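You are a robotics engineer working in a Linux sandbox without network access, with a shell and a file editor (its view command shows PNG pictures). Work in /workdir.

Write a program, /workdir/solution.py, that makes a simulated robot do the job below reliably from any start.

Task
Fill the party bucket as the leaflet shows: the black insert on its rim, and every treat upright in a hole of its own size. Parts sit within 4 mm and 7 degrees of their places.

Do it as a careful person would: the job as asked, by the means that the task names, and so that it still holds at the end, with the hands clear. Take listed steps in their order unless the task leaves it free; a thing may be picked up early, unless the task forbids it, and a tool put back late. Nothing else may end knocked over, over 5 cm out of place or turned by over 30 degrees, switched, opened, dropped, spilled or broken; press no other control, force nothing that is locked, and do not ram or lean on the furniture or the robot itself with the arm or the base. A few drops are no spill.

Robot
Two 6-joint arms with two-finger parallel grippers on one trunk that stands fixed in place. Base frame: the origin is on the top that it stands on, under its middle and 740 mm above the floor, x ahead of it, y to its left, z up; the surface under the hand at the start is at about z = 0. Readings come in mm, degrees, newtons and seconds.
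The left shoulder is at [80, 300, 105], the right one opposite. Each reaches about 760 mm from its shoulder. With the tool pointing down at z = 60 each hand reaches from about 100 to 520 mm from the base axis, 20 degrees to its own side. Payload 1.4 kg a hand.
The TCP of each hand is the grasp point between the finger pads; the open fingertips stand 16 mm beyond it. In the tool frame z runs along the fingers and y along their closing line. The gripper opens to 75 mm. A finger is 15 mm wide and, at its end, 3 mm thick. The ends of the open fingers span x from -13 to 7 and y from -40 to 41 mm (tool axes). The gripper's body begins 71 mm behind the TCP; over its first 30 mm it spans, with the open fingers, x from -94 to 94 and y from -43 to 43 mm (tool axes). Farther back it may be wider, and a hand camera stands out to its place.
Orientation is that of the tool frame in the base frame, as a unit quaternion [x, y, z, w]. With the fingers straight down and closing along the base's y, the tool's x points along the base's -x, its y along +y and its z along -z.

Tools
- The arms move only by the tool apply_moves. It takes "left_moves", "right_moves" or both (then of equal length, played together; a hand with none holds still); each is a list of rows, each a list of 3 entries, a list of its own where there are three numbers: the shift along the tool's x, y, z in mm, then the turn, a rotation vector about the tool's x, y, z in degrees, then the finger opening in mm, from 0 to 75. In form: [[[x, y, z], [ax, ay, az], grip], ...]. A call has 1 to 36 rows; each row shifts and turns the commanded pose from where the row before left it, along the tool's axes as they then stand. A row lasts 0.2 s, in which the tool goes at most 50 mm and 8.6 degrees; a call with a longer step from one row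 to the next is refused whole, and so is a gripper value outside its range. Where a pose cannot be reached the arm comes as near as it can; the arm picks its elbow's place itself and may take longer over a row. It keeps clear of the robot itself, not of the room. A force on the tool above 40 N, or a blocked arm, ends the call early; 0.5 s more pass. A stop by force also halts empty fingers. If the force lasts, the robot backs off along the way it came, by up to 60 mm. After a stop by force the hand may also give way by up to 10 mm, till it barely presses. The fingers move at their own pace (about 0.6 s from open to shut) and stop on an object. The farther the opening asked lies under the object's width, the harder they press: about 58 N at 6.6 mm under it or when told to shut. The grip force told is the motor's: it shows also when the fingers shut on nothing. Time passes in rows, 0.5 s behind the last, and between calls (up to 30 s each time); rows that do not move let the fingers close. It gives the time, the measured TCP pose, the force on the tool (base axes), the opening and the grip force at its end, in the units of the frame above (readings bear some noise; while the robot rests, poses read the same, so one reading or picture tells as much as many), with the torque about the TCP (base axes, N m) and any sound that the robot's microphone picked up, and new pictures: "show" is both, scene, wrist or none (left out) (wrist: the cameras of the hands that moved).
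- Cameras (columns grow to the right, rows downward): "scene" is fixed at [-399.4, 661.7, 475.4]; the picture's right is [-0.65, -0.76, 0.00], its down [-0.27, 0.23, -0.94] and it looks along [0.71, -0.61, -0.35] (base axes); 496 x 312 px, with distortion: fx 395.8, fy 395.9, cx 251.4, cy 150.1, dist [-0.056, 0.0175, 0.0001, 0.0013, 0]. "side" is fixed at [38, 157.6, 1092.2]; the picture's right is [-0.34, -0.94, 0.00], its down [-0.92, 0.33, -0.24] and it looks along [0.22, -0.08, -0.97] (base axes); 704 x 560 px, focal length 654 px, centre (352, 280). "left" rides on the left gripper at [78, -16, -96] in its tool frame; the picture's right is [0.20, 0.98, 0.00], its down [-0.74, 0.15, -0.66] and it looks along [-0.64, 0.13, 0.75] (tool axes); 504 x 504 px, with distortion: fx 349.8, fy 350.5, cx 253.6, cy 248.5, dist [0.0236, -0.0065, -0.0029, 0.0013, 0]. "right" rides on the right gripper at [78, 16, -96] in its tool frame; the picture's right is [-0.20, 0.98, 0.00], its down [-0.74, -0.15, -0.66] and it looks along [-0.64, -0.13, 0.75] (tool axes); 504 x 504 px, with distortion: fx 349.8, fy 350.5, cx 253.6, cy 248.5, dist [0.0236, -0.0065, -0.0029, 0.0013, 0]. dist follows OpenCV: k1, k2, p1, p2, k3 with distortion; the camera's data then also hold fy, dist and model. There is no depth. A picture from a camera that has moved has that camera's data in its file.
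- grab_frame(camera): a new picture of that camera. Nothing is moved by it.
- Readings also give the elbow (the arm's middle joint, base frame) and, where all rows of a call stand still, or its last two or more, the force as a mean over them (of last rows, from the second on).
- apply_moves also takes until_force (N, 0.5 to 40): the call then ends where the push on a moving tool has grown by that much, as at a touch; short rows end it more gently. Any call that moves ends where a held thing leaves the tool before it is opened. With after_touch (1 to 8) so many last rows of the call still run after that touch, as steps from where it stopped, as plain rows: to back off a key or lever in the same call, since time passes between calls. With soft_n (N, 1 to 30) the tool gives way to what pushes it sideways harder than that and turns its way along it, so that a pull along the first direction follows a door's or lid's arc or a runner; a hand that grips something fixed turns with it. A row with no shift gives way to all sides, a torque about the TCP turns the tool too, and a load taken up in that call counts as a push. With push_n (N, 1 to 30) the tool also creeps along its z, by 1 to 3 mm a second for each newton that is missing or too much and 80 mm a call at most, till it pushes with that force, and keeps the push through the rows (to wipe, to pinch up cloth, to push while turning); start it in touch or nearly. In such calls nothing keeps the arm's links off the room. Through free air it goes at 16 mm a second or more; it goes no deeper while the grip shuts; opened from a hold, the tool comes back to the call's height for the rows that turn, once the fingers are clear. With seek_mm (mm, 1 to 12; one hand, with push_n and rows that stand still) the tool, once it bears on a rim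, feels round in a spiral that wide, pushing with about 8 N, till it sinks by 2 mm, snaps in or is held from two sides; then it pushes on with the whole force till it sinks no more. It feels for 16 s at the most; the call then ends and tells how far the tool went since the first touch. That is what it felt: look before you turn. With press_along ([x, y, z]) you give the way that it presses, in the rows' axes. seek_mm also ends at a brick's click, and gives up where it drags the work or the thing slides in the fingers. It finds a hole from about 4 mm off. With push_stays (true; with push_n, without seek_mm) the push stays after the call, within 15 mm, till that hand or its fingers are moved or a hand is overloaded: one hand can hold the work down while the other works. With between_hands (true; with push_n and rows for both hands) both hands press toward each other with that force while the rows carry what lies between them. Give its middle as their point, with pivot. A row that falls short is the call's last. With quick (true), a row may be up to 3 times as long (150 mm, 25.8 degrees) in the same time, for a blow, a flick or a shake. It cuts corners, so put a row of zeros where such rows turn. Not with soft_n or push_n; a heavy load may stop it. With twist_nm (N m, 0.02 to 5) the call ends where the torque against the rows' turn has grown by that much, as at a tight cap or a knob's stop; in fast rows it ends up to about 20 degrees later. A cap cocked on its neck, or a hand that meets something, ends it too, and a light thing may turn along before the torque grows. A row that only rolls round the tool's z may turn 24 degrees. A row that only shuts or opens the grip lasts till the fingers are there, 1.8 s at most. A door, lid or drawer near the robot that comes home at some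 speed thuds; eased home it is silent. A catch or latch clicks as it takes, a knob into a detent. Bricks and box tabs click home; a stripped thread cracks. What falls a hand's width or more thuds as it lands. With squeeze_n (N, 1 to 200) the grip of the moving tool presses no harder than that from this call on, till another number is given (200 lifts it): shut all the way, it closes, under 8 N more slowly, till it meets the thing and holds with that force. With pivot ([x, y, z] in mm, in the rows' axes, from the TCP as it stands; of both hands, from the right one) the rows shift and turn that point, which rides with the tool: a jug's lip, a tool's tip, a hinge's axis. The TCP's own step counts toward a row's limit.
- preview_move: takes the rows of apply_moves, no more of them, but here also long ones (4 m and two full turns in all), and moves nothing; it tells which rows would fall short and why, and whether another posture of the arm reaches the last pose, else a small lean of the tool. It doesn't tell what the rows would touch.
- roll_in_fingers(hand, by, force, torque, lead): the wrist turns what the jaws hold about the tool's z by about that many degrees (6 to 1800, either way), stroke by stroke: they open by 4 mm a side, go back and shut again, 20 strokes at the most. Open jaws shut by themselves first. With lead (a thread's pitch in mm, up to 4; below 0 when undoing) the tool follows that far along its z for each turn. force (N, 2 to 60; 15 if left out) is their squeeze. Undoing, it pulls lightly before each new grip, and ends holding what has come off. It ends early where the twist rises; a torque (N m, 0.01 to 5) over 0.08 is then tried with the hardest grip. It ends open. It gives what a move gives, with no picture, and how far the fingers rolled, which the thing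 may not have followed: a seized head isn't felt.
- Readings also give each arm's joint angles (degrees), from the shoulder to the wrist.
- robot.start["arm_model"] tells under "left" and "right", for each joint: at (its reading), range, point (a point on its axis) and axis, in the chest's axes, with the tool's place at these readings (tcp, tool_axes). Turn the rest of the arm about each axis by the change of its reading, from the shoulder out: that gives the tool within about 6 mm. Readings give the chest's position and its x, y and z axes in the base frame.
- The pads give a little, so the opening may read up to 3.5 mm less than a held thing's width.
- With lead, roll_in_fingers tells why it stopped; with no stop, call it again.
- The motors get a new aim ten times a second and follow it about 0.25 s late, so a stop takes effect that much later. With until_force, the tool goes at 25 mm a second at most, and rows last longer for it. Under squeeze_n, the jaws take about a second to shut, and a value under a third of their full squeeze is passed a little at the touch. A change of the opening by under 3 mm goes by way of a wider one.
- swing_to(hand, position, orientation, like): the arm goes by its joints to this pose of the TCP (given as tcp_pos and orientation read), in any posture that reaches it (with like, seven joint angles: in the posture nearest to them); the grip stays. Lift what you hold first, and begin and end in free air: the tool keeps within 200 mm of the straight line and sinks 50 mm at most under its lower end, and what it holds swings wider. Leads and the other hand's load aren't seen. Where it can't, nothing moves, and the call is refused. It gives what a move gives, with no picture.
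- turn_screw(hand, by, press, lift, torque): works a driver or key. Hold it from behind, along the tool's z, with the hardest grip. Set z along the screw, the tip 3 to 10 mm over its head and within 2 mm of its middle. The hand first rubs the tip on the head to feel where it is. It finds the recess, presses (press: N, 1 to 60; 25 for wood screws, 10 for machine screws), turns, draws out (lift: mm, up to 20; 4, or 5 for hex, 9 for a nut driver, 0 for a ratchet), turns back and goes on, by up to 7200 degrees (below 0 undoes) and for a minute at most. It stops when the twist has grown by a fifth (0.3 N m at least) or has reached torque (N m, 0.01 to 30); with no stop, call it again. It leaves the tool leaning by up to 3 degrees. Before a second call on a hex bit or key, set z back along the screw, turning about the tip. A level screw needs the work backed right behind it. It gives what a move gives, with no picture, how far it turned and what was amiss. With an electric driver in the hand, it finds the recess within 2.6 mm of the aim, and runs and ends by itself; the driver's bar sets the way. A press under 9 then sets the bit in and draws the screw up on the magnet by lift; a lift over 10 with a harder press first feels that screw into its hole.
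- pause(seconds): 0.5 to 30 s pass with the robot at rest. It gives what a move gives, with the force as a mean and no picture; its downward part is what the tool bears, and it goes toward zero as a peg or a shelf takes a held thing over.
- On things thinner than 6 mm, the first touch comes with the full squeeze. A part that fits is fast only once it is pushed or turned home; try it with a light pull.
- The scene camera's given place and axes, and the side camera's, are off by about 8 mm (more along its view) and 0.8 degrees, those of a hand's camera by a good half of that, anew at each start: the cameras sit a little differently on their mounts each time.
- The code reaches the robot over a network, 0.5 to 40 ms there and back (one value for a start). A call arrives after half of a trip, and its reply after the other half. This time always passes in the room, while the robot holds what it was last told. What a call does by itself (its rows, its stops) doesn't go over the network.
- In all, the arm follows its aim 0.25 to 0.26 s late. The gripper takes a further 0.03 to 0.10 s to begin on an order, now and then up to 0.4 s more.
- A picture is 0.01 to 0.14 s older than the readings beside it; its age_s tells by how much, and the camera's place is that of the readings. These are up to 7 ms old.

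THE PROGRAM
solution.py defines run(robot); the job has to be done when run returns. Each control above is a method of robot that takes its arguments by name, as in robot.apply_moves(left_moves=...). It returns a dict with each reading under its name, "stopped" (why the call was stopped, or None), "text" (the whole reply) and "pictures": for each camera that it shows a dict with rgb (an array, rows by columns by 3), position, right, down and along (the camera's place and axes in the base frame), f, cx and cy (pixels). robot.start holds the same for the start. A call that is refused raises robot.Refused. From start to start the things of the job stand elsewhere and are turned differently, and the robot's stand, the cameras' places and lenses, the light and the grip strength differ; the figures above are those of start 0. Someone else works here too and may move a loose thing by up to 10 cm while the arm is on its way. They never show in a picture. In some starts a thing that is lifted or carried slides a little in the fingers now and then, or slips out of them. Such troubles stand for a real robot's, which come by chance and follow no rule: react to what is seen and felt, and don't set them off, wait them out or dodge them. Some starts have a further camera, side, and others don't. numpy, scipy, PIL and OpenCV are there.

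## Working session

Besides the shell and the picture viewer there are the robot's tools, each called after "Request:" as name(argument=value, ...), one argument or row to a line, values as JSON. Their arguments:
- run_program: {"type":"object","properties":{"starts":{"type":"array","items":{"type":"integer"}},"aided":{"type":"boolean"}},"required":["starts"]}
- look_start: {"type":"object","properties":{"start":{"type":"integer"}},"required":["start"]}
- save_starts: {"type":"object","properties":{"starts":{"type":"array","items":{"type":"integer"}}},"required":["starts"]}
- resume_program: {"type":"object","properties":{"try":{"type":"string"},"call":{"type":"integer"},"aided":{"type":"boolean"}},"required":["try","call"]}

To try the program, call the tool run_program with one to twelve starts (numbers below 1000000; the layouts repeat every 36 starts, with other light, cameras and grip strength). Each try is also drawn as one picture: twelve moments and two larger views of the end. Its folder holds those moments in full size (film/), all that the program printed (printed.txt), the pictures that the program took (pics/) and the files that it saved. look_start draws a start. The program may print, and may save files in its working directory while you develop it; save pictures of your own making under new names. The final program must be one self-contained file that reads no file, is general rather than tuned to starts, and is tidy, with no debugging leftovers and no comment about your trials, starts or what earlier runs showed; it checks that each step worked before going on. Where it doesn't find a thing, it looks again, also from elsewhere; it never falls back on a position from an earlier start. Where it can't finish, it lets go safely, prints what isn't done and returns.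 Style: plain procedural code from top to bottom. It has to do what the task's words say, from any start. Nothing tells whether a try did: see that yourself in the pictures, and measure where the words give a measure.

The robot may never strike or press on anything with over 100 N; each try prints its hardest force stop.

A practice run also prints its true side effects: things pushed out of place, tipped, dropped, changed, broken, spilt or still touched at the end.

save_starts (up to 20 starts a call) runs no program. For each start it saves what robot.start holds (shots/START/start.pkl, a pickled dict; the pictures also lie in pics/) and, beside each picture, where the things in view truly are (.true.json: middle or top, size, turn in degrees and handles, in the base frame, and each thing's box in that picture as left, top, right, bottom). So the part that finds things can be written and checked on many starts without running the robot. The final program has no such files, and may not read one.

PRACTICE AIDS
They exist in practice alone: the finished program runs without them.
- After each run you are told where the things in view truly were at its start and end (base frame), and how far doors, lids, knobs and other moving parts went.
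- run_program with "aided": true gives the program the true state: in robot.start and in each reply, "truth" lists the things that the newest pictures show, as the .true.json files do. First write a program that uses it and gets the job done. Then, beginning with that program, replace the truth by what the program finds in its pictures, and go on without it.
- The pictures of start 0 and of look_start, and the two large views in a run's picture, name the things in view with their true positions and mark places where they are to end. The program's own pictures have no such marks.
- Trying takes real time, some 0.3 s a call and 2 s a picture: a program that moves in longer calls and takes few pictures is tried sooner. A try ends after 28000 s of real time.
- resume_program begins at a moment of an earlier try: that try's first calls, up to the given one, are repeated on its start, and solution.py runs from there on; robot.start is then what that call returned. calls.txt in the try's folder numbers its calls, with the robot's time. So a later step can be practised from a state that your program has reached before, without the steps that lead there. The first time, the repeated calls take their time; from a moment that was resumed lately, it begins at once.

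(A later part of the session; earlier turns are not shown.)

```bash
cd /workdir; cat src/g_plan.py src/h_task.py; cat dev/hook.py
```

```text
# ---------------------------------------------------------------- choosing hands, holds and holes

LEANS, AZIMUTHS = np.arange(15, 51, 5.0), np.arange(0, 360, 7.5)
WIDE_LEANS = np.array([-75, -68, -62, -56, 25, 40, 50, 56, 62, 68, 75.0])  # for standing up a treat that lies about
CROSS_LEANS = np.r_[-150:-29:15, 30:151:15]  # for laying it down elsewhere
SPARE_OPENING = 7  # the fingers open by this much more than a thing's width
HOVER, DROP = 38, 8  # a thing is approached from this far above its place, and let go this far above it


def holds_for(kind):
    """Poses of the tool in the frame of a standing thing, one for each lean."""
    return frame((0, 0, GRIP_HEIGHT[kind])) @ leaning(LEANS) @ frame(-GRIP_POINT)


def tip_holds(kind, leans, height):
    """The same for a lying treat, which has to be held nearer the fingertips."""
    return frame((0, 0, height)) @ leaning(leans) @ frame(-GRIP_POINT - (0, 0, 15 - GRIP_WIDTH[kind] / 2))


def stances(job, side, kind, place, holds, fixed, movable=()):
    """The tool poses round a place, by hold and azimuth, and their costs: among the fixed solids, then by each movable one."""
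    tools = place @ spin(AZIMUTHS) @ holds[:, None]
    room = np.minimum(arm_room(job, side, tools), arm_room(job, side, raised(tools, max(HOVER - DROP + 5, CARRY_HEIGHT - place[2, 3]))))
    fine, points = room > 2, np.vstack(gripper_pieces(side, GRIP_WIDTH[kind] + SPARE_OPENING))
    near = [solid for solid in fixed if clearance(place[None], np.zeros((1, 3)), solid)[0] < 300]
    gaps = np.zeros((1 + len(movable),) + fine.shape)
    gaps[:, fine] = [least_clearance(tools[fine], points, near)] + [clearance(tools[fine], points, solid) for solid in movable]
    lean = np.degrees(np.arccos(np.clip(-tools[..., 2, 2], -1, 1)))
    joints = arm_joints(side, tools)
    cost = (np.interp(gaps, (-1, 2, 9), (4.4, 1.4, 0)) + np.interp(room, (2, 5, 14), (2, 0.45, 0)) + np.abs(lean - 25) / 60
            + np.maximum(80 - joints[..., 2], 0) / 60 + np.abs(joints[..., 4:]).sum(-1) / 500
            + job.setbacks * job.random.uniform(0, 0.5, fine.shape))
    return tools, np.where(fine & (gaps > -1), cost, np.inf)


def fixed_for(job, side, without):
    return obstacles(job, side, without, REST[other_side(side)]) + [floor_at(0)]


def plan_grip(job, thing):
    """The hand and the tool pose for gripping a thing, such that the hand can also hold it at its place in the bucket."""
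    options, holds, place = [], holds_for(thing.kind), pose_of(job, thing)
    target = raised(pose_of(job, job.bucket), INSERT_SEAT + DROP) if thing is job.insert else place
    for side in BASES:
        fixed = fixed_for(job, side, [thing])
        tools, picks = stances(job, side, thing.kind, place, holds, fixed)
        costs = picks[0] + stances(job, side, thing.kind, target, holds, fixed)[1][0].min(1, keepdims=True)
        options.append((costs.min(), side, tools.reshape(-1, 4, 4)[costs.argmin()]))
    cost, side, tool = min(options, key=lambda option: option[0])
    if cost == np.inf:
        raise Trouble(f"no hand reaches both the {thing.kind} and its place")
    return side, thing, tool


def plan_insert_put(job, side):
    """The azimuth for setting down the insert, with its holes about square to the robot."""
    place = raised(pose_of(job, job.bucket), INSERT_SEAT + DROP)
    costs = stances(job, side, "insert", place, hold_of(job, job.insert)[None], fixed_for(job, side, []))[1][0, 0]
    if costs.min() == np.inf:
        raise Trouble("the hand doesn't reach the bucket")
    return AZIMUTHS[costs.argmin()]


def plan_treats(job, treat):
    """The first step of the cheapest series of transfers that brings the treats of this one's kind into the insert.

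    Gives (side, treat, tool pose) to take a treat, or (holder, hole, azimuth) to put down the one in hand.
    A state is the set of filled places: 0 to 3 in the insert, 4 to 7 in the block.
    """
    kind = treat.kind
    places = [(holder, number) for holder in (job.insert, job.block) for number in range(4)]
    feet = [pose_of(job, holder) @ holes_of(holder, kind)[number] for holder, number in places]
    filled = {places.index((each.parent, each.hole)): each for each in job.treats if each.kind == kind and each.hole is not None}
    fixed = {side: fixed_for(job, side, [treat, *filled.values()]) for side in BASES}
    columns = [(foot, SOLIDS[kind][0]) for foot in feet]

    def costs_at(side, place, holds):
        return stances(job, side, kind, place, holds, fixed[side], columns)

    def put_costs(side, k, holds):
        return costs_at(side, raised(feet[k], DROP), holds)[1] + job.tried[side, kind, places[k][0].kind, places[k][1]]

    def among(costs, standing):
        return costs[[0] + [k + 1 for k in standing]].max(0)

    start, order, queue, reached = frozenset(filled), itertools.count(), [], set()
    if treat.hole is not None:
        queue.append((0.0, next(order), start, None))
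    elif treat.parent is None:
        holds = tip_holds(kind, WIDE_LEANS, GRIP_HEIGHT[kind])
        for side, k in itertools.product(BASES, set(range(8)) - start):
            tools, costs = costs_at(side, pose_of(job, treat), holds)
            costs = among(costs, start) + among(put_costs(side, k, holds), start).min(1, keepdims=True)
            queue.append((costs.min(), next(order), start | {k}, (side, treat, tools.reshape(-1, 4, 4)[costs.argmin()])))
    else:
        for k in set(range(8)) - start:
            costs = among(put_costs(treat.parent, k, hold_of(job, treat)[None]), start)[0]
            queue.append((costs.min() + 3 * (k > 3), next(order), start | {k}, (*places[k], AZIMUTHS[costs.argmin()])))
    heapq.heapify(queue)
    picks = {(side, k): costs_at(side, feet[k], holds_for(kind)) for side in BASES for k in range(8)}
    puts = {(side, k): put_costs(side, k, holds_for(kind)) for side in BASES for k in range(8)}
    while queue and queue[0][0] < np.inf:
        cost, _, state, first = heapq.heappop(queue)
        if max(state) < 4:
            return first
        if state in reached:
            continue
        reached.add(state)
        for side, source, target in itertools.product(BASES, state, set(range(8)) - state):
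            tools, costs = picks[side, source]
            standing = state - {source}
            costs = among(costs, standing) + among(puts[side, target], standing).min(1, keepdims=True)
            step = first or (side, filled[source], tools.reshape(-1, 4, 4)[costs.argmin()])
            heapq.heappush(queue, (cost + 2 + 20 * (source < 4) + costs.min(), next(order), standing | {target}, step))
    return None


def plan_turn(job, treat):
    """For a treat that can't be stood up as it lies: the hand, and its poses for taking it and for laying it down better."""
    kind, here, options = treat.kind, pose_of(job, treat), []
    holds = np.vstack([tip_holds(kind, CROSS_LEANS, height) for height in {GRIP_HEIGHT[kind], TREATS[kind].middle}])
    next_holds, axis = tip_holds(kind, np.array([56, 62.0]), GRIP_HEIGHT[kind]), box((0, 0, 0), (0, 0, 90), (1, 1, 6))
    x, y, _ = here[:3] @ (0, 0, TREATS[kind].middle, 1)
    spots = [job.cleared] + [(x + dx, y + dy, 0) for dx, dy in itertools.product((-50, 0), (-50, 0, 50))]
    lying = frame((0, 0, GRIP_WIDTH[kind] / 2 + 1), (0, 90 - TREATS[kind].slope, 0)) @ frame((0, 0, -TREATS[kind].middle))
    places = (frame(spots)[:, None] @ spin(np.arange(0, 360, 30.0)) @ lying).reshape(-1, 4, 4)
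    for side in BASES:
        fixed = fixed_for(job, side, [treat])
        tools, picks = stances(job, side, kind, here, holds, fixed)
        fine = np.isfinite(picks[0]).any(1)
        for place in places[least_clearance(places, axis, fixed[:-1]) > 25] if fine.any() else ():
            afterwards = stances(job, side, kind, place, next_holds, fixed)[1].min()
            if afterwards < np.inf:
                put_tools, puts = stances(job, side, kind, place, holds[fine], fixed)
                costs = picks[0, fine].min(1) + puts[0].min(1)
                k = costs.argmin()
                options.append((costs[k] + afterwards, side, tools[fine][k, picks[0, fine][k].argmin()], put_tools[k, puts[0, k].argmin()]))
    cost, *plan = min(options, key=lambda option: option[0], default=(np.inf,))
    if cost == np.inf:
        raise Trouble(f"no hand can take up the lying {kind}")
    return plan


# ---------------------------------------------------------------- taking and putting

def stand_off(job, side, hover):
    """A free pose behind and above the hover pose, from which the camera sees the same spot."""
    back = (hover[:3, :3] @ job.mount[side][:3, 3]) * (1, 1, 0)
    shifts = [far * back / norm(back) + (0, 0, up) for up, far in itertools.product((45, 60, 30, 80), (65, 40, 15, -10))]
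    tools = arm_frames(side, np.clip(arm_joints(side, frame(shifts) @ hover), JOINT_RANGE[0] + 8, JOINT_RANGE[1] - 8))[-1]
    gaps = least_clearance(tools, hand_points(job, side), obstacles(job, side) + [clutter(job)])
    worth = np.where(arm_room(job, side, tools) > 2, np.minimum(gaps, 15) - 0.2 * np.arange(len(tools)), -np.inf)
    return tools[worth.argmax()] if worth.max() > 5 else hover


def grip_place(job, thing):
    return pose_of(job, thing)[:3] @ (0, 0, GRIP_HEIGHT[thing.kind], 1)


def grip(job, side, thing, tool):
    """Grip a thing with the tool at about this pose."""
    offset, width = frame(-grip_place(job, thing)) @ tool, GRIP_WIDTH[thing.kind]

    def goal(height):
        return raised(frame(grip_place(job, thing)) @ offset, height)

    rest(job, other_side(side))
    set_grip(job, side, width + SPARE_OPENING)
    travel(job, side, stand_off(job, side, goal(HOVER)))
    look(job, thing, side)
    travel(job, side, goal(HOVER))
    if is_missing(job, look(job, thing, side), thing):
        forget(job, thing)
        raise Trouble(f"a {thing.kind} isn't where it was")
    settle(job, side, goal(22), GRIP_POINT, 1.2)
    go(job, side, goal(10), 6)
    settle(job, side, goal(0), GRIP_POINT, 1.2)
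    set_grip(job, side, 0, squeeze_n=200 if thing is job.insert else 30)
    loosen(job, root_of(thing), NUDGED)
    if abs(job.gap[side] - width + 1.5) > 3.5:
        set_grip(job, side, max(job.gap[side], width) + SPARE_OPENING)
        raise Trouble(f"the fingers missed the {thing.kind}")
    job.put_back_at = tool_pose(job, side)


def take(job, side, thing, tool):
    grip(job, side, thing, tool)
    take_over(job, side, thing)
    rise(job, side, 26, 6)
    rise(job, side, max(CARRY_HEIGHT - pose_of(job, thing)[2, 3], 55))


def let_go(job, side, thing):
    set_grip(job, side, GRIP_WIDTH[thing.kind] + SPARE_OPENING)
    rise(job, side, HOVER, 8)


def push_home(job, side, thing, tool):
    """Grip a thing that has stuck above its seat, and push it down."""
    grip(job, side, thing, tool)
    lower(job, side, raised(tool_pose(job, side), -job.state[thing.state][2] - 2))
    job.state[thing.state] = 0
    loosen(job, thing, LET_GO)
    let_go(job, side, thing)
    look(job, thing, side)
    if not is_home(job, thing):
        raise Trouble(f"the {thing.kind} still stands too high")


def put_back(job, side):
    """Set down what a hand holds: where it was taken, unless a better place has been chosen."""
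    thing = held_by(job, side)
    thing.failures += 1
    rest(job, other_side(side))
    travel(job, side, raised(job.put_back_at, HOVER))
    lower(job, side, job.put_back_at)
    forget(job, thing)
    let_go(job, side, thing)


def take_over(job, side, thing):
    """Count a thing as held: in the middle between the fingers, with its y axis along their closing line."""
    pose = inv(tool_pose(job, side)) @ pose_of(job, thing)
    pivot = frame((0, 0, GRIP_HEIGHT[thing.kind]))
    pose = pose @ pivot
    pose[1, 3] = 0
    if thing is not job.insert:
        pose = pose @ spin(np.degrees(np.arctan2(-pose[1, 0], pose[1, 1])))
    assume(job, thing, side, pose @ inv(pivot), IN_FINGERS if thing is not job.insert else (1.5, 1.5, 1.5, 2, 2, 2), GRIP_HEIGHT[thing.kind])


def put_treat(job, side, holder, number, azimuth):
    treat = held_by(job, side)
    hole = holes_of(holder, treat.kind)[number]
    depth = (PLATE_TOP if holder is job.insert else BLOCK_SIZE[2]) - hole[2, 3]

    def goal(height):
        return pose_of(job, holder) @ raised(hole, height) @ spin(azimuth) @ hold_of(job, treat)

    def foot():
        return inv(hold_of(job, treat))[:3, 3]

    def miss():
        return (inv(pose_of(job, holder) @ hole) @ pose_of(job, treat))[:3, 3]

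    job.tried[side, treat.kind, holder.kind, number] += 1
    watcher = other_side(side)
    rest(job, watcher)
    travel(job, side, stand_off(job, side, goal(HOVER)))
    refit_held(job, look(job, holder, side), treat)
    travel(job, side, goal(HOVER))
    eyes = [watcher, side] if go_to_view(job, watcher, pose_of(job, treat)[:3, 3], 260) else [side]
    refit_held(job, look(job, holder, *eyes), treat)
    for _ in range(3):
        settle(job, side, goal(depth + 6), foot(), 1.2)
        refit_held(job, look(job, holder, *eyes), treat)
        if norm(miss()[:2]) < 2:
            break
    settle(job, side, goal(depth + 3), foot(), 0.7)
    print('above', miss())
    lower(job, side, goal(depth - 10))
    print('in', miss())
    loosen(job, root_of(holder), NUDGED)
    if miss()[2] < depth - 4:
        lower(job, side, goal(DROP))
        refit_held(job, glance(job, *eyes), treat)
        print('down', miss())
    if miss()[2] > depth - 4:  # from deeper down, a jammed treat would take the insert along
        raise Trouble(f"the {treat.kind} didn't enter its hole")
    seat(job, treat, holder, number, LET_GO)
    job.inspected = False
    let_go(job, side, treat)
    if is_missing(job, look(job, holder, *eyes), treat):
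        forget(job, treat)
        raise Trouble(f"the {treat.kind} hasn't stayed in its hole")
    if holder is job.insert:
        job.setbacks = 0


def put_insert(job, side):
    """Set the insert on the rim. It hides the bucket from its own hand, so the other hand watches."""
    insert, bucket, watcher = job.insert, job.bucket, other_side(side)
    azimuth = plan_insert_put(job, side)

    def goal(height):
        return raised(pose_of(job, bucket), INSERT_SEAT + height) @ spin(azimuth) @ hold_of(job, insert)

    def seating():
        return inv(raised(pose_of(job, bucket), INSERT_SEAT)) @ pose_of(job, insert)

    refit_held(job, look(job, insert, side), insert)
    rest(job, watcher)
    travel(job, side, goal(PLUG_HEIGHT + 20))
    if not go_to_view(job, watcher, pose_of(job, bucket)[:3, 3] + (0, 0, 110), 320):
        raise Trouble("no view of the bucket")
    for height, tolerance in ((PLUG_HEIGHT + 9, 1.5), (PLUG_HEIGHT + 4, 0.8)):
        look(job, bucket, watcher)
        if not agrees([insert]):
            raise Trouble("the insert isn't seen over the bucket")
        settle(job, side, goal(height), inv(hold_of(job, insert))[:3, 3], tolerance)
        print('above', seating()[:3, 3], turn_of(seating()))
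    lower(job, side, goal(PLUG_HEIGHT - 8))
    print('in', seating()[:3, 3], turn_of(seating()))
    if seating()[2, 3] > PLUG_HEIGHT - 4:
        raise Trouble("the insert didn't enter the bucket")
    lower(job, side, goal(1))
    loosen(job, bucket, NUDGED)
    look(job, bucket, watcher)
    print('down', seating()[:3, 3], turn_of(seating()))
    if seating()[2, 3] > 8 or norm(seating()[:2, 3]) > 5:
        raise Trouble("the insert isn't in the bucket's mouth")
    assume(job, insert, bucket, frame((0, 0, INSERT_SEAT), turn_of(seating()) * (0, 0, 1)), ON_RIM)
    let_go(job, side, insert)
    look(job, bucket, watcher, side)
    print('seated', job.state[insert.state])


# ---------------------------------------------------------------- the job

MOST_STEPS, MOST_SETBACKS, MOST_FAILURES = 120, 12, 6  # in all, since a treat last went into the insert, with one treat


def is_home(job, thing):
    """Whether the insert sits on the rim, or a treat on the floor of a hole in the insert."""
    errors = job.state[thing.state]
    if thing is job.insert:
        return thing.parent is job.bucket and errors[2] < 3 and norm(errors[3:5]) < 3
    return thing.parent is job.insert and errors[2] < 3.5


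def holding_side(job):
    return next((side for side in BASES if held_by(job, side) is not None), None)


def fetch(job, treat):
    """Go for a treat that isn't home, and count it against the treat if that fails."""
    treat.failures += 1
    if treat.lost:
        search_treat(job, treat)
    elif treat.parent is job.insert:
        push_home(job, *plan_grip(job, treat))
    elif plan := plan_treats(job, treat):
        take(job, *plan)
    elif treat.parent is None:
        side, tool, better = plan_turn(job, treat)
        take(job, side, treat, tool)
        job.put_back_at = better
    else:
        raise Trouble(f"no way to bring each {treat.kind} into the insert")
    treat.failures -= 1


def next_step(job):
    """Do the next thing that is to be done, if there is one."""
    side = holding_side(job)
    todo = [treat for treat in job.treats if not is_home(job, treat) and treat.failures < MOST_FAILURES]
    if not all(map(known, (job.bucket, job.insert, job.block))):
        search(job)
    elif side and job.insert.parent == side:
        put_insert(job, side)
    elif side and (plan := plan_treats(job, held_by(job, side))):
        put_treat(job, side, *plan)
    elif side:
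        put_back(job, side)
    elif job.insert.parent is None:
        job.cleared = pose_of(job, job.insert)[:3, 3]
        take(job, *plan_grip(job, job.insert))
    elif not is_home(job, job.insert):
        push_home(job, *plan_grip(job, job.insert))
    elif todo:  # in the leaflet's order; a stray treat comes first, unless it has to wait till there is room
        fetch(job, min(todo, key=lambda treat: (treat.parent is not job.block and treat.failures > 2, treat.parent is job.block)))
    elif not job.inspected:
        inspect(job)
    else:
        return False
    return True


def get_ready(job, side):
    """Find a camera's place on its hand by the fingers, and lift the hand above everything on the table."""
    shot = develop(job, side, job.robot.start["pictures"][side])
    adopt(job, fit(job, shot, [SimpleNamespace(kind="fingers")], FAR + (2, 2)))
    above = tool_pose(job, side) @ spin(-18, (0, 1, 0))
    above[2, 3] = 195
    go(job, side, above)


def step_back(job, side):
    if tool_pose(job, side)[2, 3] < 300:
        rise(job, side, 40)


def attempt(step, job, *arguments):
    """Run a step. Gives its result, or None after a trouble."""
    try:
        return step(job, *arguments)
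    except Trouble as trouble:
        print(f"Trouble: {trouble}.")
        return None


def run(robot):
    job = new_job(robot)
    for side in BASES:
        attempt(get_ready, job, side)
    for _ in range(MOST_STEPS):
        outcome = attempt(next_step, job)
        if outcome is False or job.setbacks > MOST_SETBACKS:
            break
        if outcome is None:
            job.setbacks += 1
            doubt_hands(job)
            for side in BASES:
                attempt(step_back, job, side)
    if holding_side(job):
        attempt(put_back, job, holding_side(job))
    for side in BASES:
        attempt(rest, job, side)
    undone = Counter(thing.kind for thing in [job.insert] + job.treats if not is_home(job, thing))
    if undone:
        print("Not in place: " + ", ".join(f"{count} x {kind}" for kind, count in undone.items()) + ".")
    else:
        print("The insert is on the rim and every treat stands in its hole.")




# ---- development logging
import pickle as _pk, time as _tm, traceback as _tb, copy as _cp
np.set_printoptions(precision=2,suppress=True,linewidth=190)
_LOG=[]; _JOB=[]; _print=print
def print(*a):
    with open('dbg.txt','a') as f: _print(*a,file=f)
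_DROPS=1; _DR={'carry':0,'thing':None,'rng':None}
def _drop(s,kw):
    job=_JOB[0]; side=holding_side(job)
    if _DR['rng'] is None: _DR['rng']=np.random.default_rng(int(s.start['pictures']['left']['rgb'].sum())); _DR['which']=set(_DR['rng'].choice(np.arange(2,14),_DROPS,replace=False))
    if side is None: _DR['thing']=None; return
    if _DR['thing'] is None: _DR['thing']=1; _DR['carry']+=1; _DR['left']=int(_DR['rng'].integers(4,30)) if _DR['carry'] in _DR['which'] else None
    rows=kw.get(side+'_moves')
    if rows and _DR['left'] is not None:
        if _DR['left']<len(rows) and len(rows)<=28:
            k=_DR['left']; g=job.gap[side]+8; rows[k:k]=[[[0,0,0],[0,0,0],g]]*3; rows+=[[[0,0,0],[0,0,0],0.]]*5; _DR['left']=None; print(f'DROP {s.n+1}',held_by(job,side).kind)
        else: _DR['left']=max(0,_DR['left']-len(rows))
class _Spy:
    def __init__(s,r): s.r=r; s.start=r.start; s.Refused=r.Refused; s.n=0; s.last=r.start; s.keep('start',{},r.start)
    def keep(s,name,kw,r):
        q=dict(r); q['pictures']={k:{**p,'rgb':cv2.imencode('.png',p['rgb'])[1]} for k,p in r.get('pictures',{}).items()}
        _LOG.append(dict(name=name,kw=kw,r=q,n=s.n,by=[f.name for f in _tb.extract_stack()[-9:-2]]))
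        if _JOB and q['pictures']:
            j=_JOB[0]; ids={id(t):k for k,t in enumerate(j.things)}
            _LOG[-1]['job']=dict(state=j.state.copy(),cov=j.covariance.copy(),looked=dict(j.looked),things=[{**vars(t),'parent':ids.get(id(t.parent),t.parent)} for t in j.things])
    def __getattr__(s,name):
        def f(**kw):
            if _DROPS: _drop(s,kw)
            r=getattr(s.r,name)(**kw); s.n+=1; s.last=r; s.keep(name,kw,r)
            if r.get('stopped') or 'out of reach' in r['text']: print(f'  [{s.n}] STOP',r.get('stopped'),[l[-75:] for l in r['text'].splitlines() if 'out of reach' in l])
            return r
        return f
_new_job,_run,_fit=new_job,run,fit
def new_job(robot):
    _JOB.append(_new_job(robot)); return _JOB[0]
def fit(job,shot,things,*a,**k):
    r=_fit(job,shot,things,*a,**k)
    if _tb.extract_stack()[-2].name not in('locate','support') or (not a and agrees(things)): print(f'  [{job.robot.n}] {shot.side[0]} fit',' '.join(f"{t.kind[:3]}{t.seen.count}:{t.seen.share:.2f}"+(f'/{t.seen.holes:.2f}' if t.seen.holes else '') for t in things if t.seen.count and (t.kind not in TREATS or t.parent in('left','right') or t.seen.share<.5)),f's={r.surprise:.1f}')
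    return r
def _traced(name):
    f=globals()[name]
    def g(job,*a):
        print(f'[{job.robot.n}] t={job.robot.last["t"]:.0f} {name}',*[x.kind+str(x.hole if x.hole is not None else '') if isinstance(x,SimpleNamespace) else (x[:3,3],'lean',round(np.degrees(np.arccos(-x[2,2]))),arm_joints(a[0],x).round()) if np.ndim(x)==2 else x for x in a])
        return f(job,*a)
    globals()[name]=g
for _n in ('search','take','put_treat','put_insert','search_treat','push_home','put_back','inspect'): _traced(_n)
_refit=refit_held
def refit_held(job,shots,thing):
    a=hold_of(job,thing); _refit(job,shots,thing); d=a@inv(hold_of(job,thing)); 
    if norm(d[:3,3])>.01: print('  REFIT',job.robot.n,thing.kind,d[:3,3],turn_of(d),thing.seen.count,round(thing.seen.share,2))
def run(robot):
    t=_tm.time(); c=_tm.process_time(); spy=_Spy(robot)
    try: _run(spy)
    except Exception: print(_tb.format_exc()); _print(_tb.format_exc()[-500:])
    finally:
        _pk.dump(_LOG,open('log.pkl','wb')); print('calls',spy.n,'t',spy.last['t'],'real',round(_tm.time()-t),'cpu',round(_tm.process_time()-c))
```

```bash
cd /workdir/dev; cat sm.sh tb.sh; sh sm.sh 025_start156 | cut -c1-220 | head -120
```

```text
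# sm.sh run : short story of a try
grep -v " fit " /workdir/runs/$1/dbg.txt | sed 's/(array(\[[^]]*\]), .lean., \([0-9]*\), array.*/L\1/; s/\.\([0-9]\)[0-9]/.\1/g; s/  */ /g' | cut -c1-150 | awk '{ if ($0 ~ /^(above|in |down|seated)/ || $0 ~ /put_/) printf " | %s", $0; else printf "\n%s", $0 }'; echo
# tb.sh runprefix : troubles of each try
for d in /workdir/runs/$1_*; do echo "== $(basename $d) $(grep -v " fit \|^\[\|^above\|^in \|^down\|^seated" $d/dbg.txt 2>/dev/null | sed 's/  */ /g' | cut -c1-90 | uniq -c | sed 's/^ *1 //; s/^ *//' | head -${2:-8} | tr '\n' '|')"; done

[2] t=3 search
[8] t=18 take right insert L25
Trouble: the insert isn't where it was.
[13] t=32 search
[17] t=41 take right insert L25
Trouble: the insert isn't where it was.
[22] t=56 search
[25] t=64 take right insert L25
Trouble: the insert isn't where it was.
[29] t=78 search
[32] t=86 take right insert L30
Trouble: the insert isn't where it was.
[36] t=101 search
[39] t=110 take right insert L25
Trouble: the insert isn't where it was.
[43] t=125 search
[46] t=134 take right insert L25
Trouble: the right hand has met something.
[50] t=145 take right insert L35
Trouble: the insert has been moved.
[54] t=153 take right insert L30 | [67] t=168 put_insert right
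Trouble: the bucket has been moved. | [74] t=181 put_insert right | above [-0.7 0.7 33.3] [-0.2 -0.1 0.0] | above [-0.2 -0.0 28.0] [ 0.2 -0.1 0.0] | in [ 0.1 -0.0 16.6] [-0.1 0.1 -0.2 ] | down [-0.5 0.1 0.9] [-0.3 0.1 1.
[92] t=208 take right lollipop2 L35 | [106] t=231 put_treat right insert 1 307.5 | above [ 0.0 0.1 26.1] | in [-0.3 0.3 11.8] | down [-0.3 0.1 8.1]
[126] t=260 take right lollipop1 L25 | [137] t=281 put_treat right insert 2 210.0 | above [-0.0 0.6 25.4] | in [0.1 0.2 5.9] | down [-1.4 -0.8 7.7]
[162] t=340 take right lollipop0 L30 | [174] t=360 put_treat right insert 3 90.0 | above [-0.1 -0.0 24.6] | in [ 0.6 -0.0 13.7] | down [ 0.3 -0.5 8.2]
[199] t=398 take right lollipop3 L50 | [210] t=420 put_treat right insert 0 60.0
 REFIT 213 lollipop [13.6 4.2 -0.0] [ 3.3 -7.1 0.2] 81 0.7
 REFIT 217 lollipop [-19.1 4.4 3.2 ] [ 2.6 7.1 -0.8] 64 0.6 | above [-0.2 0.1 25.0] | in [-0.6 0.4 12.2] | down [-0.3 0.3 8.0]
[235] t=476 take right sweet tube0 L20 | [250] t=500 put_treat right insert 3 165.0 | above [-0.1 0.3 25.8] | in [ 0.1 0.2 12.5] | down [ 0.4 -0.8 8.8]
[277] t=560 take right sweet tube2 L25 | [290] t=582 put_treat right insert 0 52.5 | above [ 0.0 0.3 26. ] | in [ 0.7 0.6 11.3] | down [-1.3 -0.6 8.4]
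[312] t=611 take right sweet tube1 L24 | [323] t=628 put_treat right insert 1 0.0 | above [-0.3 -0.5 25.8] | in [-0.0 -0.0 10.3] | down [0.4 0.3 8.5]
[348] t=698 take right sweet tube3 L50 | [362] t=724 put_treat right insert 2 322.5
Trouble: no free way for the right hand. | [366] t=737 put_treat right insert 2 315.0 | above [-0.3 0.1 25.0] | in [ 0.3 -0.3 12.8] | down [ 2.0 -0.6 8.3]
[388] t=782 take right bubble tube0 L24
DROP 402 bubble tube
Trouble: the bubble tube has left the fingers.
[403] t=808 search_treat bubble tube
[408] t=821 take right bubble tube0 L25 | [420] t=839 put_treat right insert 2 180.0
Trouble: no free way for the right hand. | [421] t=855 put_treat right insert 2 180.0
Trouble: no free way for the right hand. | [422] t=866 put_treat right insert 0 352.5
Trouble: the bucket isn't where it was.
[425] t=872 search
Trouble: the bucket can't be found.
[428] t=893 search
Trouble: the bucket can't be found.
[431] t=914 search
Trouble: the bucket can't be found.
[434] t=923 search | [436] t=931 put_back right
[444] t=956 search_treat bubble tube
Trouble: no way to bring each bubble tube into the insert.
Trouble: no way to bring each bubble tube into the insert.
Trouble: no way to bring each bubble tube into the insert.
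Trouble: no way to bring each bubble tube into the insert.
Trouble: no way to bring each bubble tube into the insert.
Trouble: no way to bring each bubble tube into the insert.
Trouble: no way to bring each bubble tube into the insert.
Not in place: 4 x bubble tube.
calls 456 t 980.9 real 1206 cpu 322
```

```bash
cd /workdir/dev; cut -c1-220 ../runs/025_start157/dbg.txt | head -120; cat tr2.py
```

```text
  [0] l fit fin140:0.51 s=2.3
  [1] r fit fin140:0.96 s=1.8
[2] t=3 search
  [5] l fit buc158:0.94 s=1.1
  [8] r fit buc20:0.90 s=0.6
  [8] r fit blo145:0.72 s=2.8
  [11] l fit buc32:0.00 s=0.0
  [11] l fit  s=0.0
  [11] l fit buc28:0.04 s=2.0
  [11] l fit buc33:0.00 s=0.0
  [11] l fit ins243:0.96/1.00 s=0.7
  [11] l fit ins244:0.95/1.00 s=0.7
  [11] l fit ins244:0.96/1.00 s=0.7
  [11] l fit ins244:0.95/1.00 s=0.7
[11] t=35 take left insert (array([233.43, 345.64,  46.79]), 'lean', 25, array([ 22., -29., 144.,  49., -19., -49.]))
  [14] l fit buc73:0.11 ins290:1.00/0.98 s=3.4
  [14] l fit ins291:1.00/0.98 s=2.5
  [14] l fit buc73:0.10 s=2.4
  [14] l fit buc72:0.03 s=0.5
  [16] l fit buc46:0.37 ins465:0.99/1.00 s=2.6
  [16] l fit ins464:0.99/1.00 s=0.5
  [16] l fit buc47:0.32 s=2.9
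  [16] l fit buc45:0.04 s=0.7
Trouble: the fingers missed the insert.
[23] t=51 take left insert (array([224.03, 349.12,  46.79]), 'lean', 25, array([ 25., -31., 145.,  51., -20., -52.]))
  [26] l fit buc71:0.97 ins303:1.00/0.98 s=5.1
  [29] l fit buc49:0.94 ins454:0.99/1.00 s=1.8
  [29] l fit ins453:0.99/1.00 s=1.5
  [29] l fit buc48:0.96 s=0.8
  [29] l fit buc48:0.90 s=0.7
Trouble: the fingers missed the insert.
[36] t=65 take left insert (array([227.57, 349.02,  46.8 ]), 'lean', 25, array([ 24., -31., 145.,  49., -19., -47.]))
  [38] l fit buc84:0.94 ins288:0.05/0.04 s=1.0
  [38] l fit buc84:0.93 s=0.6
  [38] l fit ins316:0.14/0.07 s=3.8
  [38] l fit ins284:0.03/0.04 s=0.4
  [38] l fit ins348:1.00/1.00 s=0.7
  [38] l fit ins348:1.00/1.00 s=0.7
  [38] l fit ins348:1.00/1.00 s=0.7
  [38] l fit ins348:1.00/1.00 s=0.7
Trouble: the insert has been moved.
[39] t=69 take left insert (array([257.64, 321.33,  46.45]), 'lean', 30, array([ -5., -27., 144.,  45.,  24.,  51.]))
  [41] l fit buc55:0.04 ins398:0.11/0.12 s=1.1
  [41] l fit  s=0.0
  [41] l fit buc34:0.82 s=2.6
  [41] l fit buc53:0.06 s=0.2
  [41] l fit ins397:0.96/1.00 s=2.5
  [43] l fit ins457:1.00/0.96 s=3.2
[50] t=85 put_insert left
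  [51] l fit ins466:0.71/0.97 s=3.5
  [56] r fit buc147:0.33 ins124:0.35 s=1.7
  [56] r fit buc154:0.97 s=1.1
  [56] r fit ins161:0.60 s=3.9
above [ 0.46 -0.64 33.7 ] [  -0.31   -0.26 -157.78]
  [58] r fit buc151:0.97 ins164:0.58 s=1.4
above [ 0.04  0.03 28.83] [   0.05    0.15 -157.67]
in [ 3.3  -3.47 20.59] [   0.98   -1.62 -157.23]
Trouble: the insert didn't enter the bucket.
[66] t=111 put_insert left
  [67] l fit ins491:0.86/0.95 s=1.3
  [71] r fit buc108:0.89 ins149:0.40 s=1.8
  [71] r fit buc110:0.96 s=1.2
  [71] r fit ins147:0.65 s=1.2
above [-0.96 -0.77 33.51] [  -0.03   -0.17 -157.39]
  [74] r fit buc110:0.96 ins156:0.59 s=1.6
above [ 0.08  0.36 28.69] [   0.36    0.12 -157.51]
  [80] STOP stopped in row 2 (left hand): the held thing left the tool; the commanded pose is now the measured one []
Trouble: the insert has left the fingers.
[82] t=134 search
  [86] l fit buc160:0.21 blo24:0.75 lol22:0.00 swe13:0.00 s=2.7
  [86] l fit blo25:0.72 lol23:0.00 swe15:0.00 bub26:0.35 s=2.7
  [86] l fit buc160:0.21 s=1.1
  [86] l fit buc162:0.20 s=0.3
  [88] l fit buc175:0.19 blo39:0.92 swe26:0.42 s=3.2
  [88] l fit blo37:1.00 swe17:0.47 s=2.8
  [88] l fit buc175:0.19 s=1.6
  [88] l fit buc180:0.02 s=0.2
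  [91] r fit buc159:0.07 s=0.5
  [91] r fit  s=0.0
  [91] r fit buc117:0.31 s=5.5
  [91] r fit buc160:0.08 s=0.2
  [93] r fit buc188:0.12 swe8:0.00 s=0.8
  [93] r fit buc172:0.41 s=5.8
  [93] r fit buc188:0.13 s=0.5
  [93] r fit blo38:0.08 swe34:0.00 bub55:0.36 s=3.7
  [93] r fit bub15:0.47 s=0.3
  [93] r fit buc168:0.94 ins114:0.31 s=3.1
  [96] l fit buc150:0.13 blo44:0.93 s=2.3
  [96] l fit blo42:0.98 lol19:0.47 s=1.8
  [96] l fit buc157:0.06 s=0.8
  [96] l fit buc154:0.04 s=0.4
  [96] l fit buc100:0.95 ins67:0.76/0.15 s=3.0
  [96] l fit buc92:0.96 ins74:0.11/0.24 s=0.9
  [96] l fit buc112:0.95 ins67:0.51/0.03 s=2.9
  [96] l fit buc99:0.95 ins65:0.79/0.16 s=3.2
[96] t=187 take left lollipop1 (array([440.86, -80.97,  93.28]), 'lean', 40, array([-48.,  35.,  71.,  36.,  14.,  18.]))
  [100] l fit blo94:0.98 s=3.0
  [102] l fit blo114:0.94 s=1.9
  [113] STOP stopped in row 1 (left hand): the held thing left the tool; the commanded pose is now the measured one []
Trouble: the left hand was stopped: stopped in row 1 (left hand): the held thing left the tool; the commanded pose is now the measured one.
[114] t=212 take left lollipop2 (array([ 431.15, -135.94,   92.85]), 'lean', 45, array([-47.,  39.,  68.,  29., -11., -11.]))
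  [117] l fit blo55:0.96 lol26:0.08 lol54:0.13 s=2.9
  [119] l fit blo71:0.97 lol73:0.33 s=2.8
[125] t=228 put_treat left insert 0 255.0
  [128] l fit ins78:0.19/0.14 blo27:0.07 lol10:0.00 lol21:0.10 lol24:0.46 swe19:0.32 swe24:0.42 lol79:0.30 s=2.6
  [128] l fit ins128:0.12/0.05 s=3.0
  [128] l fit ins67:0.19/0.07 s=0.2
  [128] l fit blo27:0.63 lol10:0.00 lol22:0.32 s=3.1
  [130] r fit buc127:0.27 ins234:0.07/0.27 blo54:0.31 swe41:0.05 swe41:0.07 bub35:0.17 bub12:0.00 lol25:0.56 s=4.0
  [130] r fit lol27:0.56 s=0.8
  [130] r fit buc131:0.27 ins308:0.16/0.29 s=5.9
  [130] r fit buc132:0.25 ins255:0.07/0.16 s=0.7
  [130] r fit blo55:0.78 s=4.0
Trouble: the bucket isn't where it was.
[131] t=243 search
  [133] r fit blo78:0.96 lol18:0.83 s=2.9
  [133] r fit blo78:0.97 s=2.8
  [135] r fit blo74:0.95 s=1.3
  [137] r fit blo136:0.96 s=2.7
  [139] r fit blo90:0.93 s=1.9
# tr2.py run from to name : truth of named things per call, with joints
from load import *
L=pickle.load(open(f'/workdir/runs/{sys.argv[1]}/log.pkl','rb')); seen={}
for e in L[int(sys.argv[2]):int(sys.argv[3])+1]:
    s='left' if 'left_moves' in e['kw'] else 'right'; r=e['r']
    tr=[(t['name'][-8:-4],tuple(int(v) for v in t['centre']),t['tilt']) for t in r.get('truth',[]) if any(n in t['name'] for n in sys.argv[4:])]
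    print(e['n'],s[0],'/'.join(e['by'][-4:-2]),len(e['kw'].get(s+'_moves',[])),round(r[s+'_finger_gap']),np.round(r[s+'_tcp_pos']).astype(int),np.round(r[s+'_joint angles']).astype(int),np.round(r[s+'_wrist_force']).astype(int),[t for t in tr if t not in seen]); seen.update({t:1 for t in tr})
```

```bash
cd /workdir/dev; python3 tr2.py 025_start157 0 100 bucket insert | cut -c1-200; ls ../runs/025_start157
```

```text
0 r _run_module_as_main/_run_code 0 75 [ 399 -297  127] [ 0 26  0 72 83 90  0] [0 0 0] [('y bu', (310, 120, 72), 0), ('t in', (247, 345, 25), 0)]
1 l get_ready/go 4 75 [398 299 195] [ 0 11  0 76 76 90  0] [2 1 2] []
2 r get_ready/go 4 75 [ 400 -297  194] [ 0 11  0 76 76 90  0] [-2  1 -2] []
3 r travel/go 8 75 [ 289 -300  372] [  0 -30   0  82  68  90   0] [0 0 1] []
4 l travel/go 13 75 [248 236 205] [ 11 -26   0 107  80  67 -61] [1 2 2] []
5 l look_round/glance 1 75 [248 236 205] [ 11 -26   0 107  80  67 -61] [1 1 0] []
6 l travel/go 14 75 [289 293 374] [ -1 -30   0  82  69  87   1] [-1  0 -2] []
7 r travel/go 10 75 [ 194 -206  200] [  0 -38   0 118  77  62  21] [ 0 -1  1] []
8 r look_round/glance 1 75 [ 194 -206  200] [  0 -38   0 118  77  62  21] [ 0 -1  0] []
9 r travel/go 10 75 [ 285 -304  358] [  0 -31   0  85  69  91   0] [-1  0 -2] []
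10 l travel/go 9 75 [239 303 164] [ 17 -26   0 116  74 108  -3] [ 0 -2  2] []
11 l look_round/glance 1 75 [239 303 164] [ 17 -26   0 116  74 108  -3] [0 0 0] []
12 l take/grip 3 27 [239 304 164] [ 17 -26   0 117  74 108  -4] [0 0 1] []
13 l travel/go 6 27 [243 335 140] [-20 -29   0 123  68  70 -43] [ 1 -1  1] []
14 l look/glance 1 27 [243 335 140] [-20 -29   0 123  68  70 -43] [0 0 0] []
15 l travel/go 2 27 [232 350  94] [-26 -30   0 134  61  68 -50] [1 0 0] []
16 l look/glance 1 27 [232 349  94] [-26 -30   0 134  61  68 -50] [0 1 0] []
17 l settle/go 2 27 [233 349  79] [-26 -30   0 137  57  68 -50] [0 0 1] []
18 l grip/go 3 27 [232 349  67] [-26 -30   0 140  54  68 -50] [ 0 -1  0] []
19 l settle/go 2 27 [233 350  58] [-26 -30   0 142  52  68 -50] [0 1 0] [('t in', (247, 345, 24), 0)]
20 l settle/go 1 27 [231 348  56] [-25 -30   0 142  52  69 -49] [0 2 1] [('t in', (247, 344, 25), 0)]
21 l take/grip 3 0 [231 349  56] [-25 -30   0 142  52  69 -49] [1 0 0] [('t in', (257, 338, 25), 0)]
22 l take/grip 3 27 [231 348  55] [-25 -30   0 142  52  69 -49] [-1  0  0] []
23 l rise/go 3 27 [232 349  94] [-25 -30   0 134  61  69 -49] [ 0 -1 -1] []
24 l travel/go 2 27 [235 338 134] [-22 -30   0 125  69  69 -47] [ 0  0 -1] []
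25 l travel/go 1 27 [242 346 140] [-23 -28   0 122  69  69 -47] [ 0 -2 -2] []
26 l look/glance 1 27 [242 346 140] [-23 -28   0 122  69  69 -47] [-1  0  0] []
27 l travel/go 1 27 [243 342 134] [-23 -30   0 126  66  68 -46] [1 2 1] []
28 l travel/go 2 27 [242 340  95] [-22 -30   0 134  59  69 -47] [0 0 0] []
29 l look/glance 1 27 [242 340  95] [-22 -30   0 134  59  69 -47] [1 0 1] []
30 l settle/go 3 27 [243 341  77] [-22 -28   0 137  55  69 -48] [1 2 1] []
31 l grip/go 2 27 [242 341  65] [-22 -29   0 140  52  69 -48] [0 1 2] []
32 l settle/go 2 27 [242 342  58] [-22 -28   0 141  50  69 -47] [ 0 -2  0] [('t in', (257, 336, 25), 0)]
33 l settle/go 1 27 [241 340  55] [-22 -28   0 142  50  69 -48] [1 1 1] [('t in', (257, 334, 25), 0)]
34 l take/grip 3 0 [241 340  55] [-22 -28   0 142  50  69 -47] [0 0 1] [('t in', (285, 313, 25), 0)]
35 l take/grip 3 27 [241 340  54] [-22 -28   0 142  50  69 -47] [ 0  0 -1] []
36 l rise/go 3 27 [240 340  93] [-22 -29   0 133  60  69 -47] [ 0 -2 -2] []
37 l travel/go 2 27 [253 336 140] [-19 -27   0 122  66  70 -42] [-1  0 -1] []
38 l look/glance 1 27 [253 336 140] [-19 -27   0 122  66  70 -42] [0 0 0] []
39 l rise/go 3 27 [254 337 180] [-19 -25   0 112  74  70 -42] [-1  1  0] []
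40 l travel/go 15 27 [234 248 137] [ 29 -26   0 121  77 117  78] [0 0 0] []
41 l look/glance 1 27 [234 248 137] [ 29 -26   0 121  77 117  78] [ 0  0 -1] []
42 l travel/go 3 27 [280 303  92] [  8 -24   0 132  53 114  55] [-1 -1  0] []
43 l look/glance 1 27 [280 302  92] [  8 -24   0 132  53 114  55] [0 0 0] []
44 l settle/go 3 27 [280 298  75] [  9 -23   0 135  50 114  56] [0 1 2] []
45 l grip/go 2 27 [280 298  63] [  9 -22   0 138  47 114  56] [0 0 0] []
46 l settle/go 2 27 [279 296  53] [ 10 -22   0 140  45 114  57] [0 0 1] [('t in', (286, 313, 25), 0)]
47 l settle/go 1 27 [280 297  52] [  9 -22   0 140  44 114  57] [ 0 -1  0] []
48 l take/grip 3 17 [280 297  52] [  9 -22   0 140  44 114  57] [0 0 1] [('t in', (290, 311, 25), 0)]
49 l rise/go 5 17 [278 297  76] [ 10 -23   0 135  51 114  57] [ 0 -1 -1] [('t in', (288, 311, 48), 0)]
50 l rise/go 5 17 [281 297 144] [  9 -23   0 119  66 114  57] [ 0  0 -2] [('t in', (289, 311, 117), 0)]
51 l look/glance 1 17 [280 297 145] [  9 -23   0 119  66 114  57] [-1  0 -1] []
52 l travel/go 2 17 [257 294 169] [ 12 -27   0 115  74 114  58] [ 0  1 -2] [('t in', (265, 309, 141), 0)]
53 l travel/go 2 17 [269 298 210] [  5 -21   0 102  81 108  55] [-1 -1 -3] [('t in', (275, 309, 180), 5)]
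54 l travel/go 10 17 [298 109 214] [ 42  -6   0  91  69 105  33] [ 0  1 -1] [('t in', (315, 110, 186), 1)]
55 r travel/go 17 75 [281 -51 197] [ 44 -10   0 103  53  70 -48] [2 0 1] []
56 r look/glance 1 75 [281 -51 197] [ 44 -10   0 103  53  70 -48] [0 1 1] []
57 l settle/go 2 17 [298 111 207] [ 42  -8   0  95  65 105  32] [0 0 1] [('t in', (316, 112, 178), 1)]
58 r look/glance 1 75 [281 -51 197] [ 44 -10   0 103  53  70 -48] [0 0 1] []
59 l settle/go 1 17 [297 111 203] [ 43  -8   0  97  64 107  33] [ 0  1 -2] [('t in', (315, 113, 175), 2)]
60 l put_insert/lower 4 17 [300 108 195] [ 43  -9   0 100  61 106  33] [ 0 -1  2] [('y bu', (309, 117, 74), 2), ('t in', (318, 108, 167), 3)]
61 l put_insert/lower 2 17 [299 108 195] [ 43 -10   0 100  61 107  33] [1 0 3] [('y bu', (309, 117, 73), 1), ('t in', (318, 109, 167), 3)]
62 l put_insert/lower 2 17 [299 109 194] [ 43 -10   0 100  61 107  33] [-1  0  2] [('y bu', (309, 117, 73), 2)]
63 l put_insert/lower 2 17 [298 109 194] [ 43  -9   0 100  61 107  33] [-1  1  3] [('y bu', (309, 118, 73), 1)]
64 l put_insert/lower 3 17 [299 109 195] [ 43  -9   0 100  61 107  33] [ 0 -2  1] []
65 l rise/go 3 17 [298 109 232] [ 43  -7   0  89  70 107  33] [-1  1 -1] [('y bu', (309, 117, 72), 0), ('t in', (316, 110, 204), 3)]
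66 r rise/go 3 75 [280 -49 236] [ 44  -8   0  92  62  70 -48] [ 0 -1 -1] []
67 l look/glance 1 17 [298 109 232] [ 43  -7   0  89  70 107  33] [0 0 0] []
68 r travel/go 17 75 [ 294 -307  361] [  1 -28   0  82  70  94   0] [ 0  0 -1] []
69 l travel/go 1 16 [297 111 220] [ 43  -6   0  90  70 106  34] [ 0 -1  1] [('t in', (314, 112, 192), 1)]
70 r travel/go 17 75 [290 -74 219] [ 31  -6   0  95  63  52 -50] [-1 -2 -1] [('t in', (314, 112, 191), 1)]
71 r look/glance 1 75 [291 -74 219] [ 31  -6   0  95  63  52 -50] [0 0 0] []
72 l settle/go 2 16 [297 112 206] [ 43  -6   0  94  67 107  34] [ 2 -2  2] [('t in', (315, 113, 177), 1)]
73 l settle/go 1 16 [295 110 208] [ 44  -7   0  94  67 107  35] [ 0  0 -2] [('t in', (313, 111, 179), 1)]
74 r look/glance 1 75 [291 -74 219] [ 31  -6   0  95  63  52 -50] [ 0 -1  1] []
75 l settle/go 1 16 [294 110 203] [ 44  -8   0  96  66 108  35] [1 0 0] [('t in', (312, 112, 174), 1)]
76 l settle/go 1 16 [294 111 203] [ 44  -8   0  96  66 108  35] [-1  1 -2] [('t in', (312, 112, 175), 2)]
77 l put_insert/lower 4 16 [296 107 196] [ 45  -9   0  99  63 108  35] [1 0 2] [('y bu', (305, 114, 73), 1), ('t in', (315, 108, 168), 2)]
78 l put_insert/lower 2 16 [296 107 195] [ 45  -9   0  99  62 108  35] [-1  1  0] [('y bu', (306, 113, 73), 1), ('t in', (315, 108, 167), 2)]
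79 l put_insert/lower 2 16 [297 108 194] [ 44  -9   0  99  62 108  35] [-1  0  2] [('y bu', (306, 114, 73), 1)]
80 l put_insert/lower 2 0 [291 114 185] [ 44  -8   0 100  64 108  35] [-1  2 -2] [('y bu', (336, 88, 72), 0), ('t in', (342, 91, 159), 15)]
81 l rise/go 3 0 [290 113 225] [ 44  -6   0  89  73 108  35] [-1  1 -1] []
82 r rise/go 3 75 [291 -74 260] [ 31  -3   0  83  73  52 -50] [-2 -1 -4] []
83 r travel/go 17 75 [ 292 -306  360] [  1 -29   0  83  69  94  -1] [ 0  0 -2] []
84 l travel/go 9 0 [206 168 231] [  9 -36   0 115  73  60  43] [ 1 -1  2] []
85 l look_round/go_to_view 3 75 [206 168 231] [  8 -35   0 115  73  60  43] [ 0 -1  0] []
86 l look_round/glance 1 75 [206 168 231] [  8 -35   0 115  73  60  43] [0 0 0] []
87 l travel/go 10 75 [220 168 206] [ 32 -25   0 106  73  83  10] [0 1 1] []
88 l look_round/glance 1 75 [220 168 206] [ 32 -25   0 106  73  83  10] [ 0  0 -1] []
89 l travel/go 8 75 [300 280 383] [  4 -27   0  78  68  89   2] [ 0 -2  0] []
90 r travel/go 17 75 [230  42 210] [ 73  17   0  68  74 106 -23] [-1 -2 -1] []
91 r look_round/glance 1 75 [230  42 210] [ 73  17   0  68  74 106 -23] [-1  0 -1] []
92 r travel/go 3 75 [252   9 171] [ 66   5   0  92  58 101 -30] [1 3 1] []
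93 r look_round/glance 1 75 [252   9 170] [ 66   5   0  92  58 101 -30] [0 1 0] []
94 r travel/go 17 75 [ 296 -305  363] [  1 -28   0  82  69  93  -1] [1 2 1] []
95 l travel/go 12 75 [179 178 181] [ 12 -24   0 117  81  60  18] [1 0 0] []
96 l look_round/glance 1 75 [179 178 181] [ 12 -24   0 117  81  60  18] [1 0 0] []
97 l take/grip 3 33 [178 177 182] [ 12 -25   0 117  81  60  18] [1 0 1] []
98 l travel/go 12 33 [388 -41 216] [ 48  27   0  54  65 100  24] [-3  4 -4] []
99 l travel/go 2 33 [370 -86 178] [ 54  26   0  66  51 105  24] [ 2 -1  1] []
100 l look/glance 1 33 [370 -86 178] [ 54  26   0  66  51 105  24] [ 0 -2  1] []
calls.txt
dbg.txt
film
film.png
log.pkl
pics
printed.txt
solution.py
```

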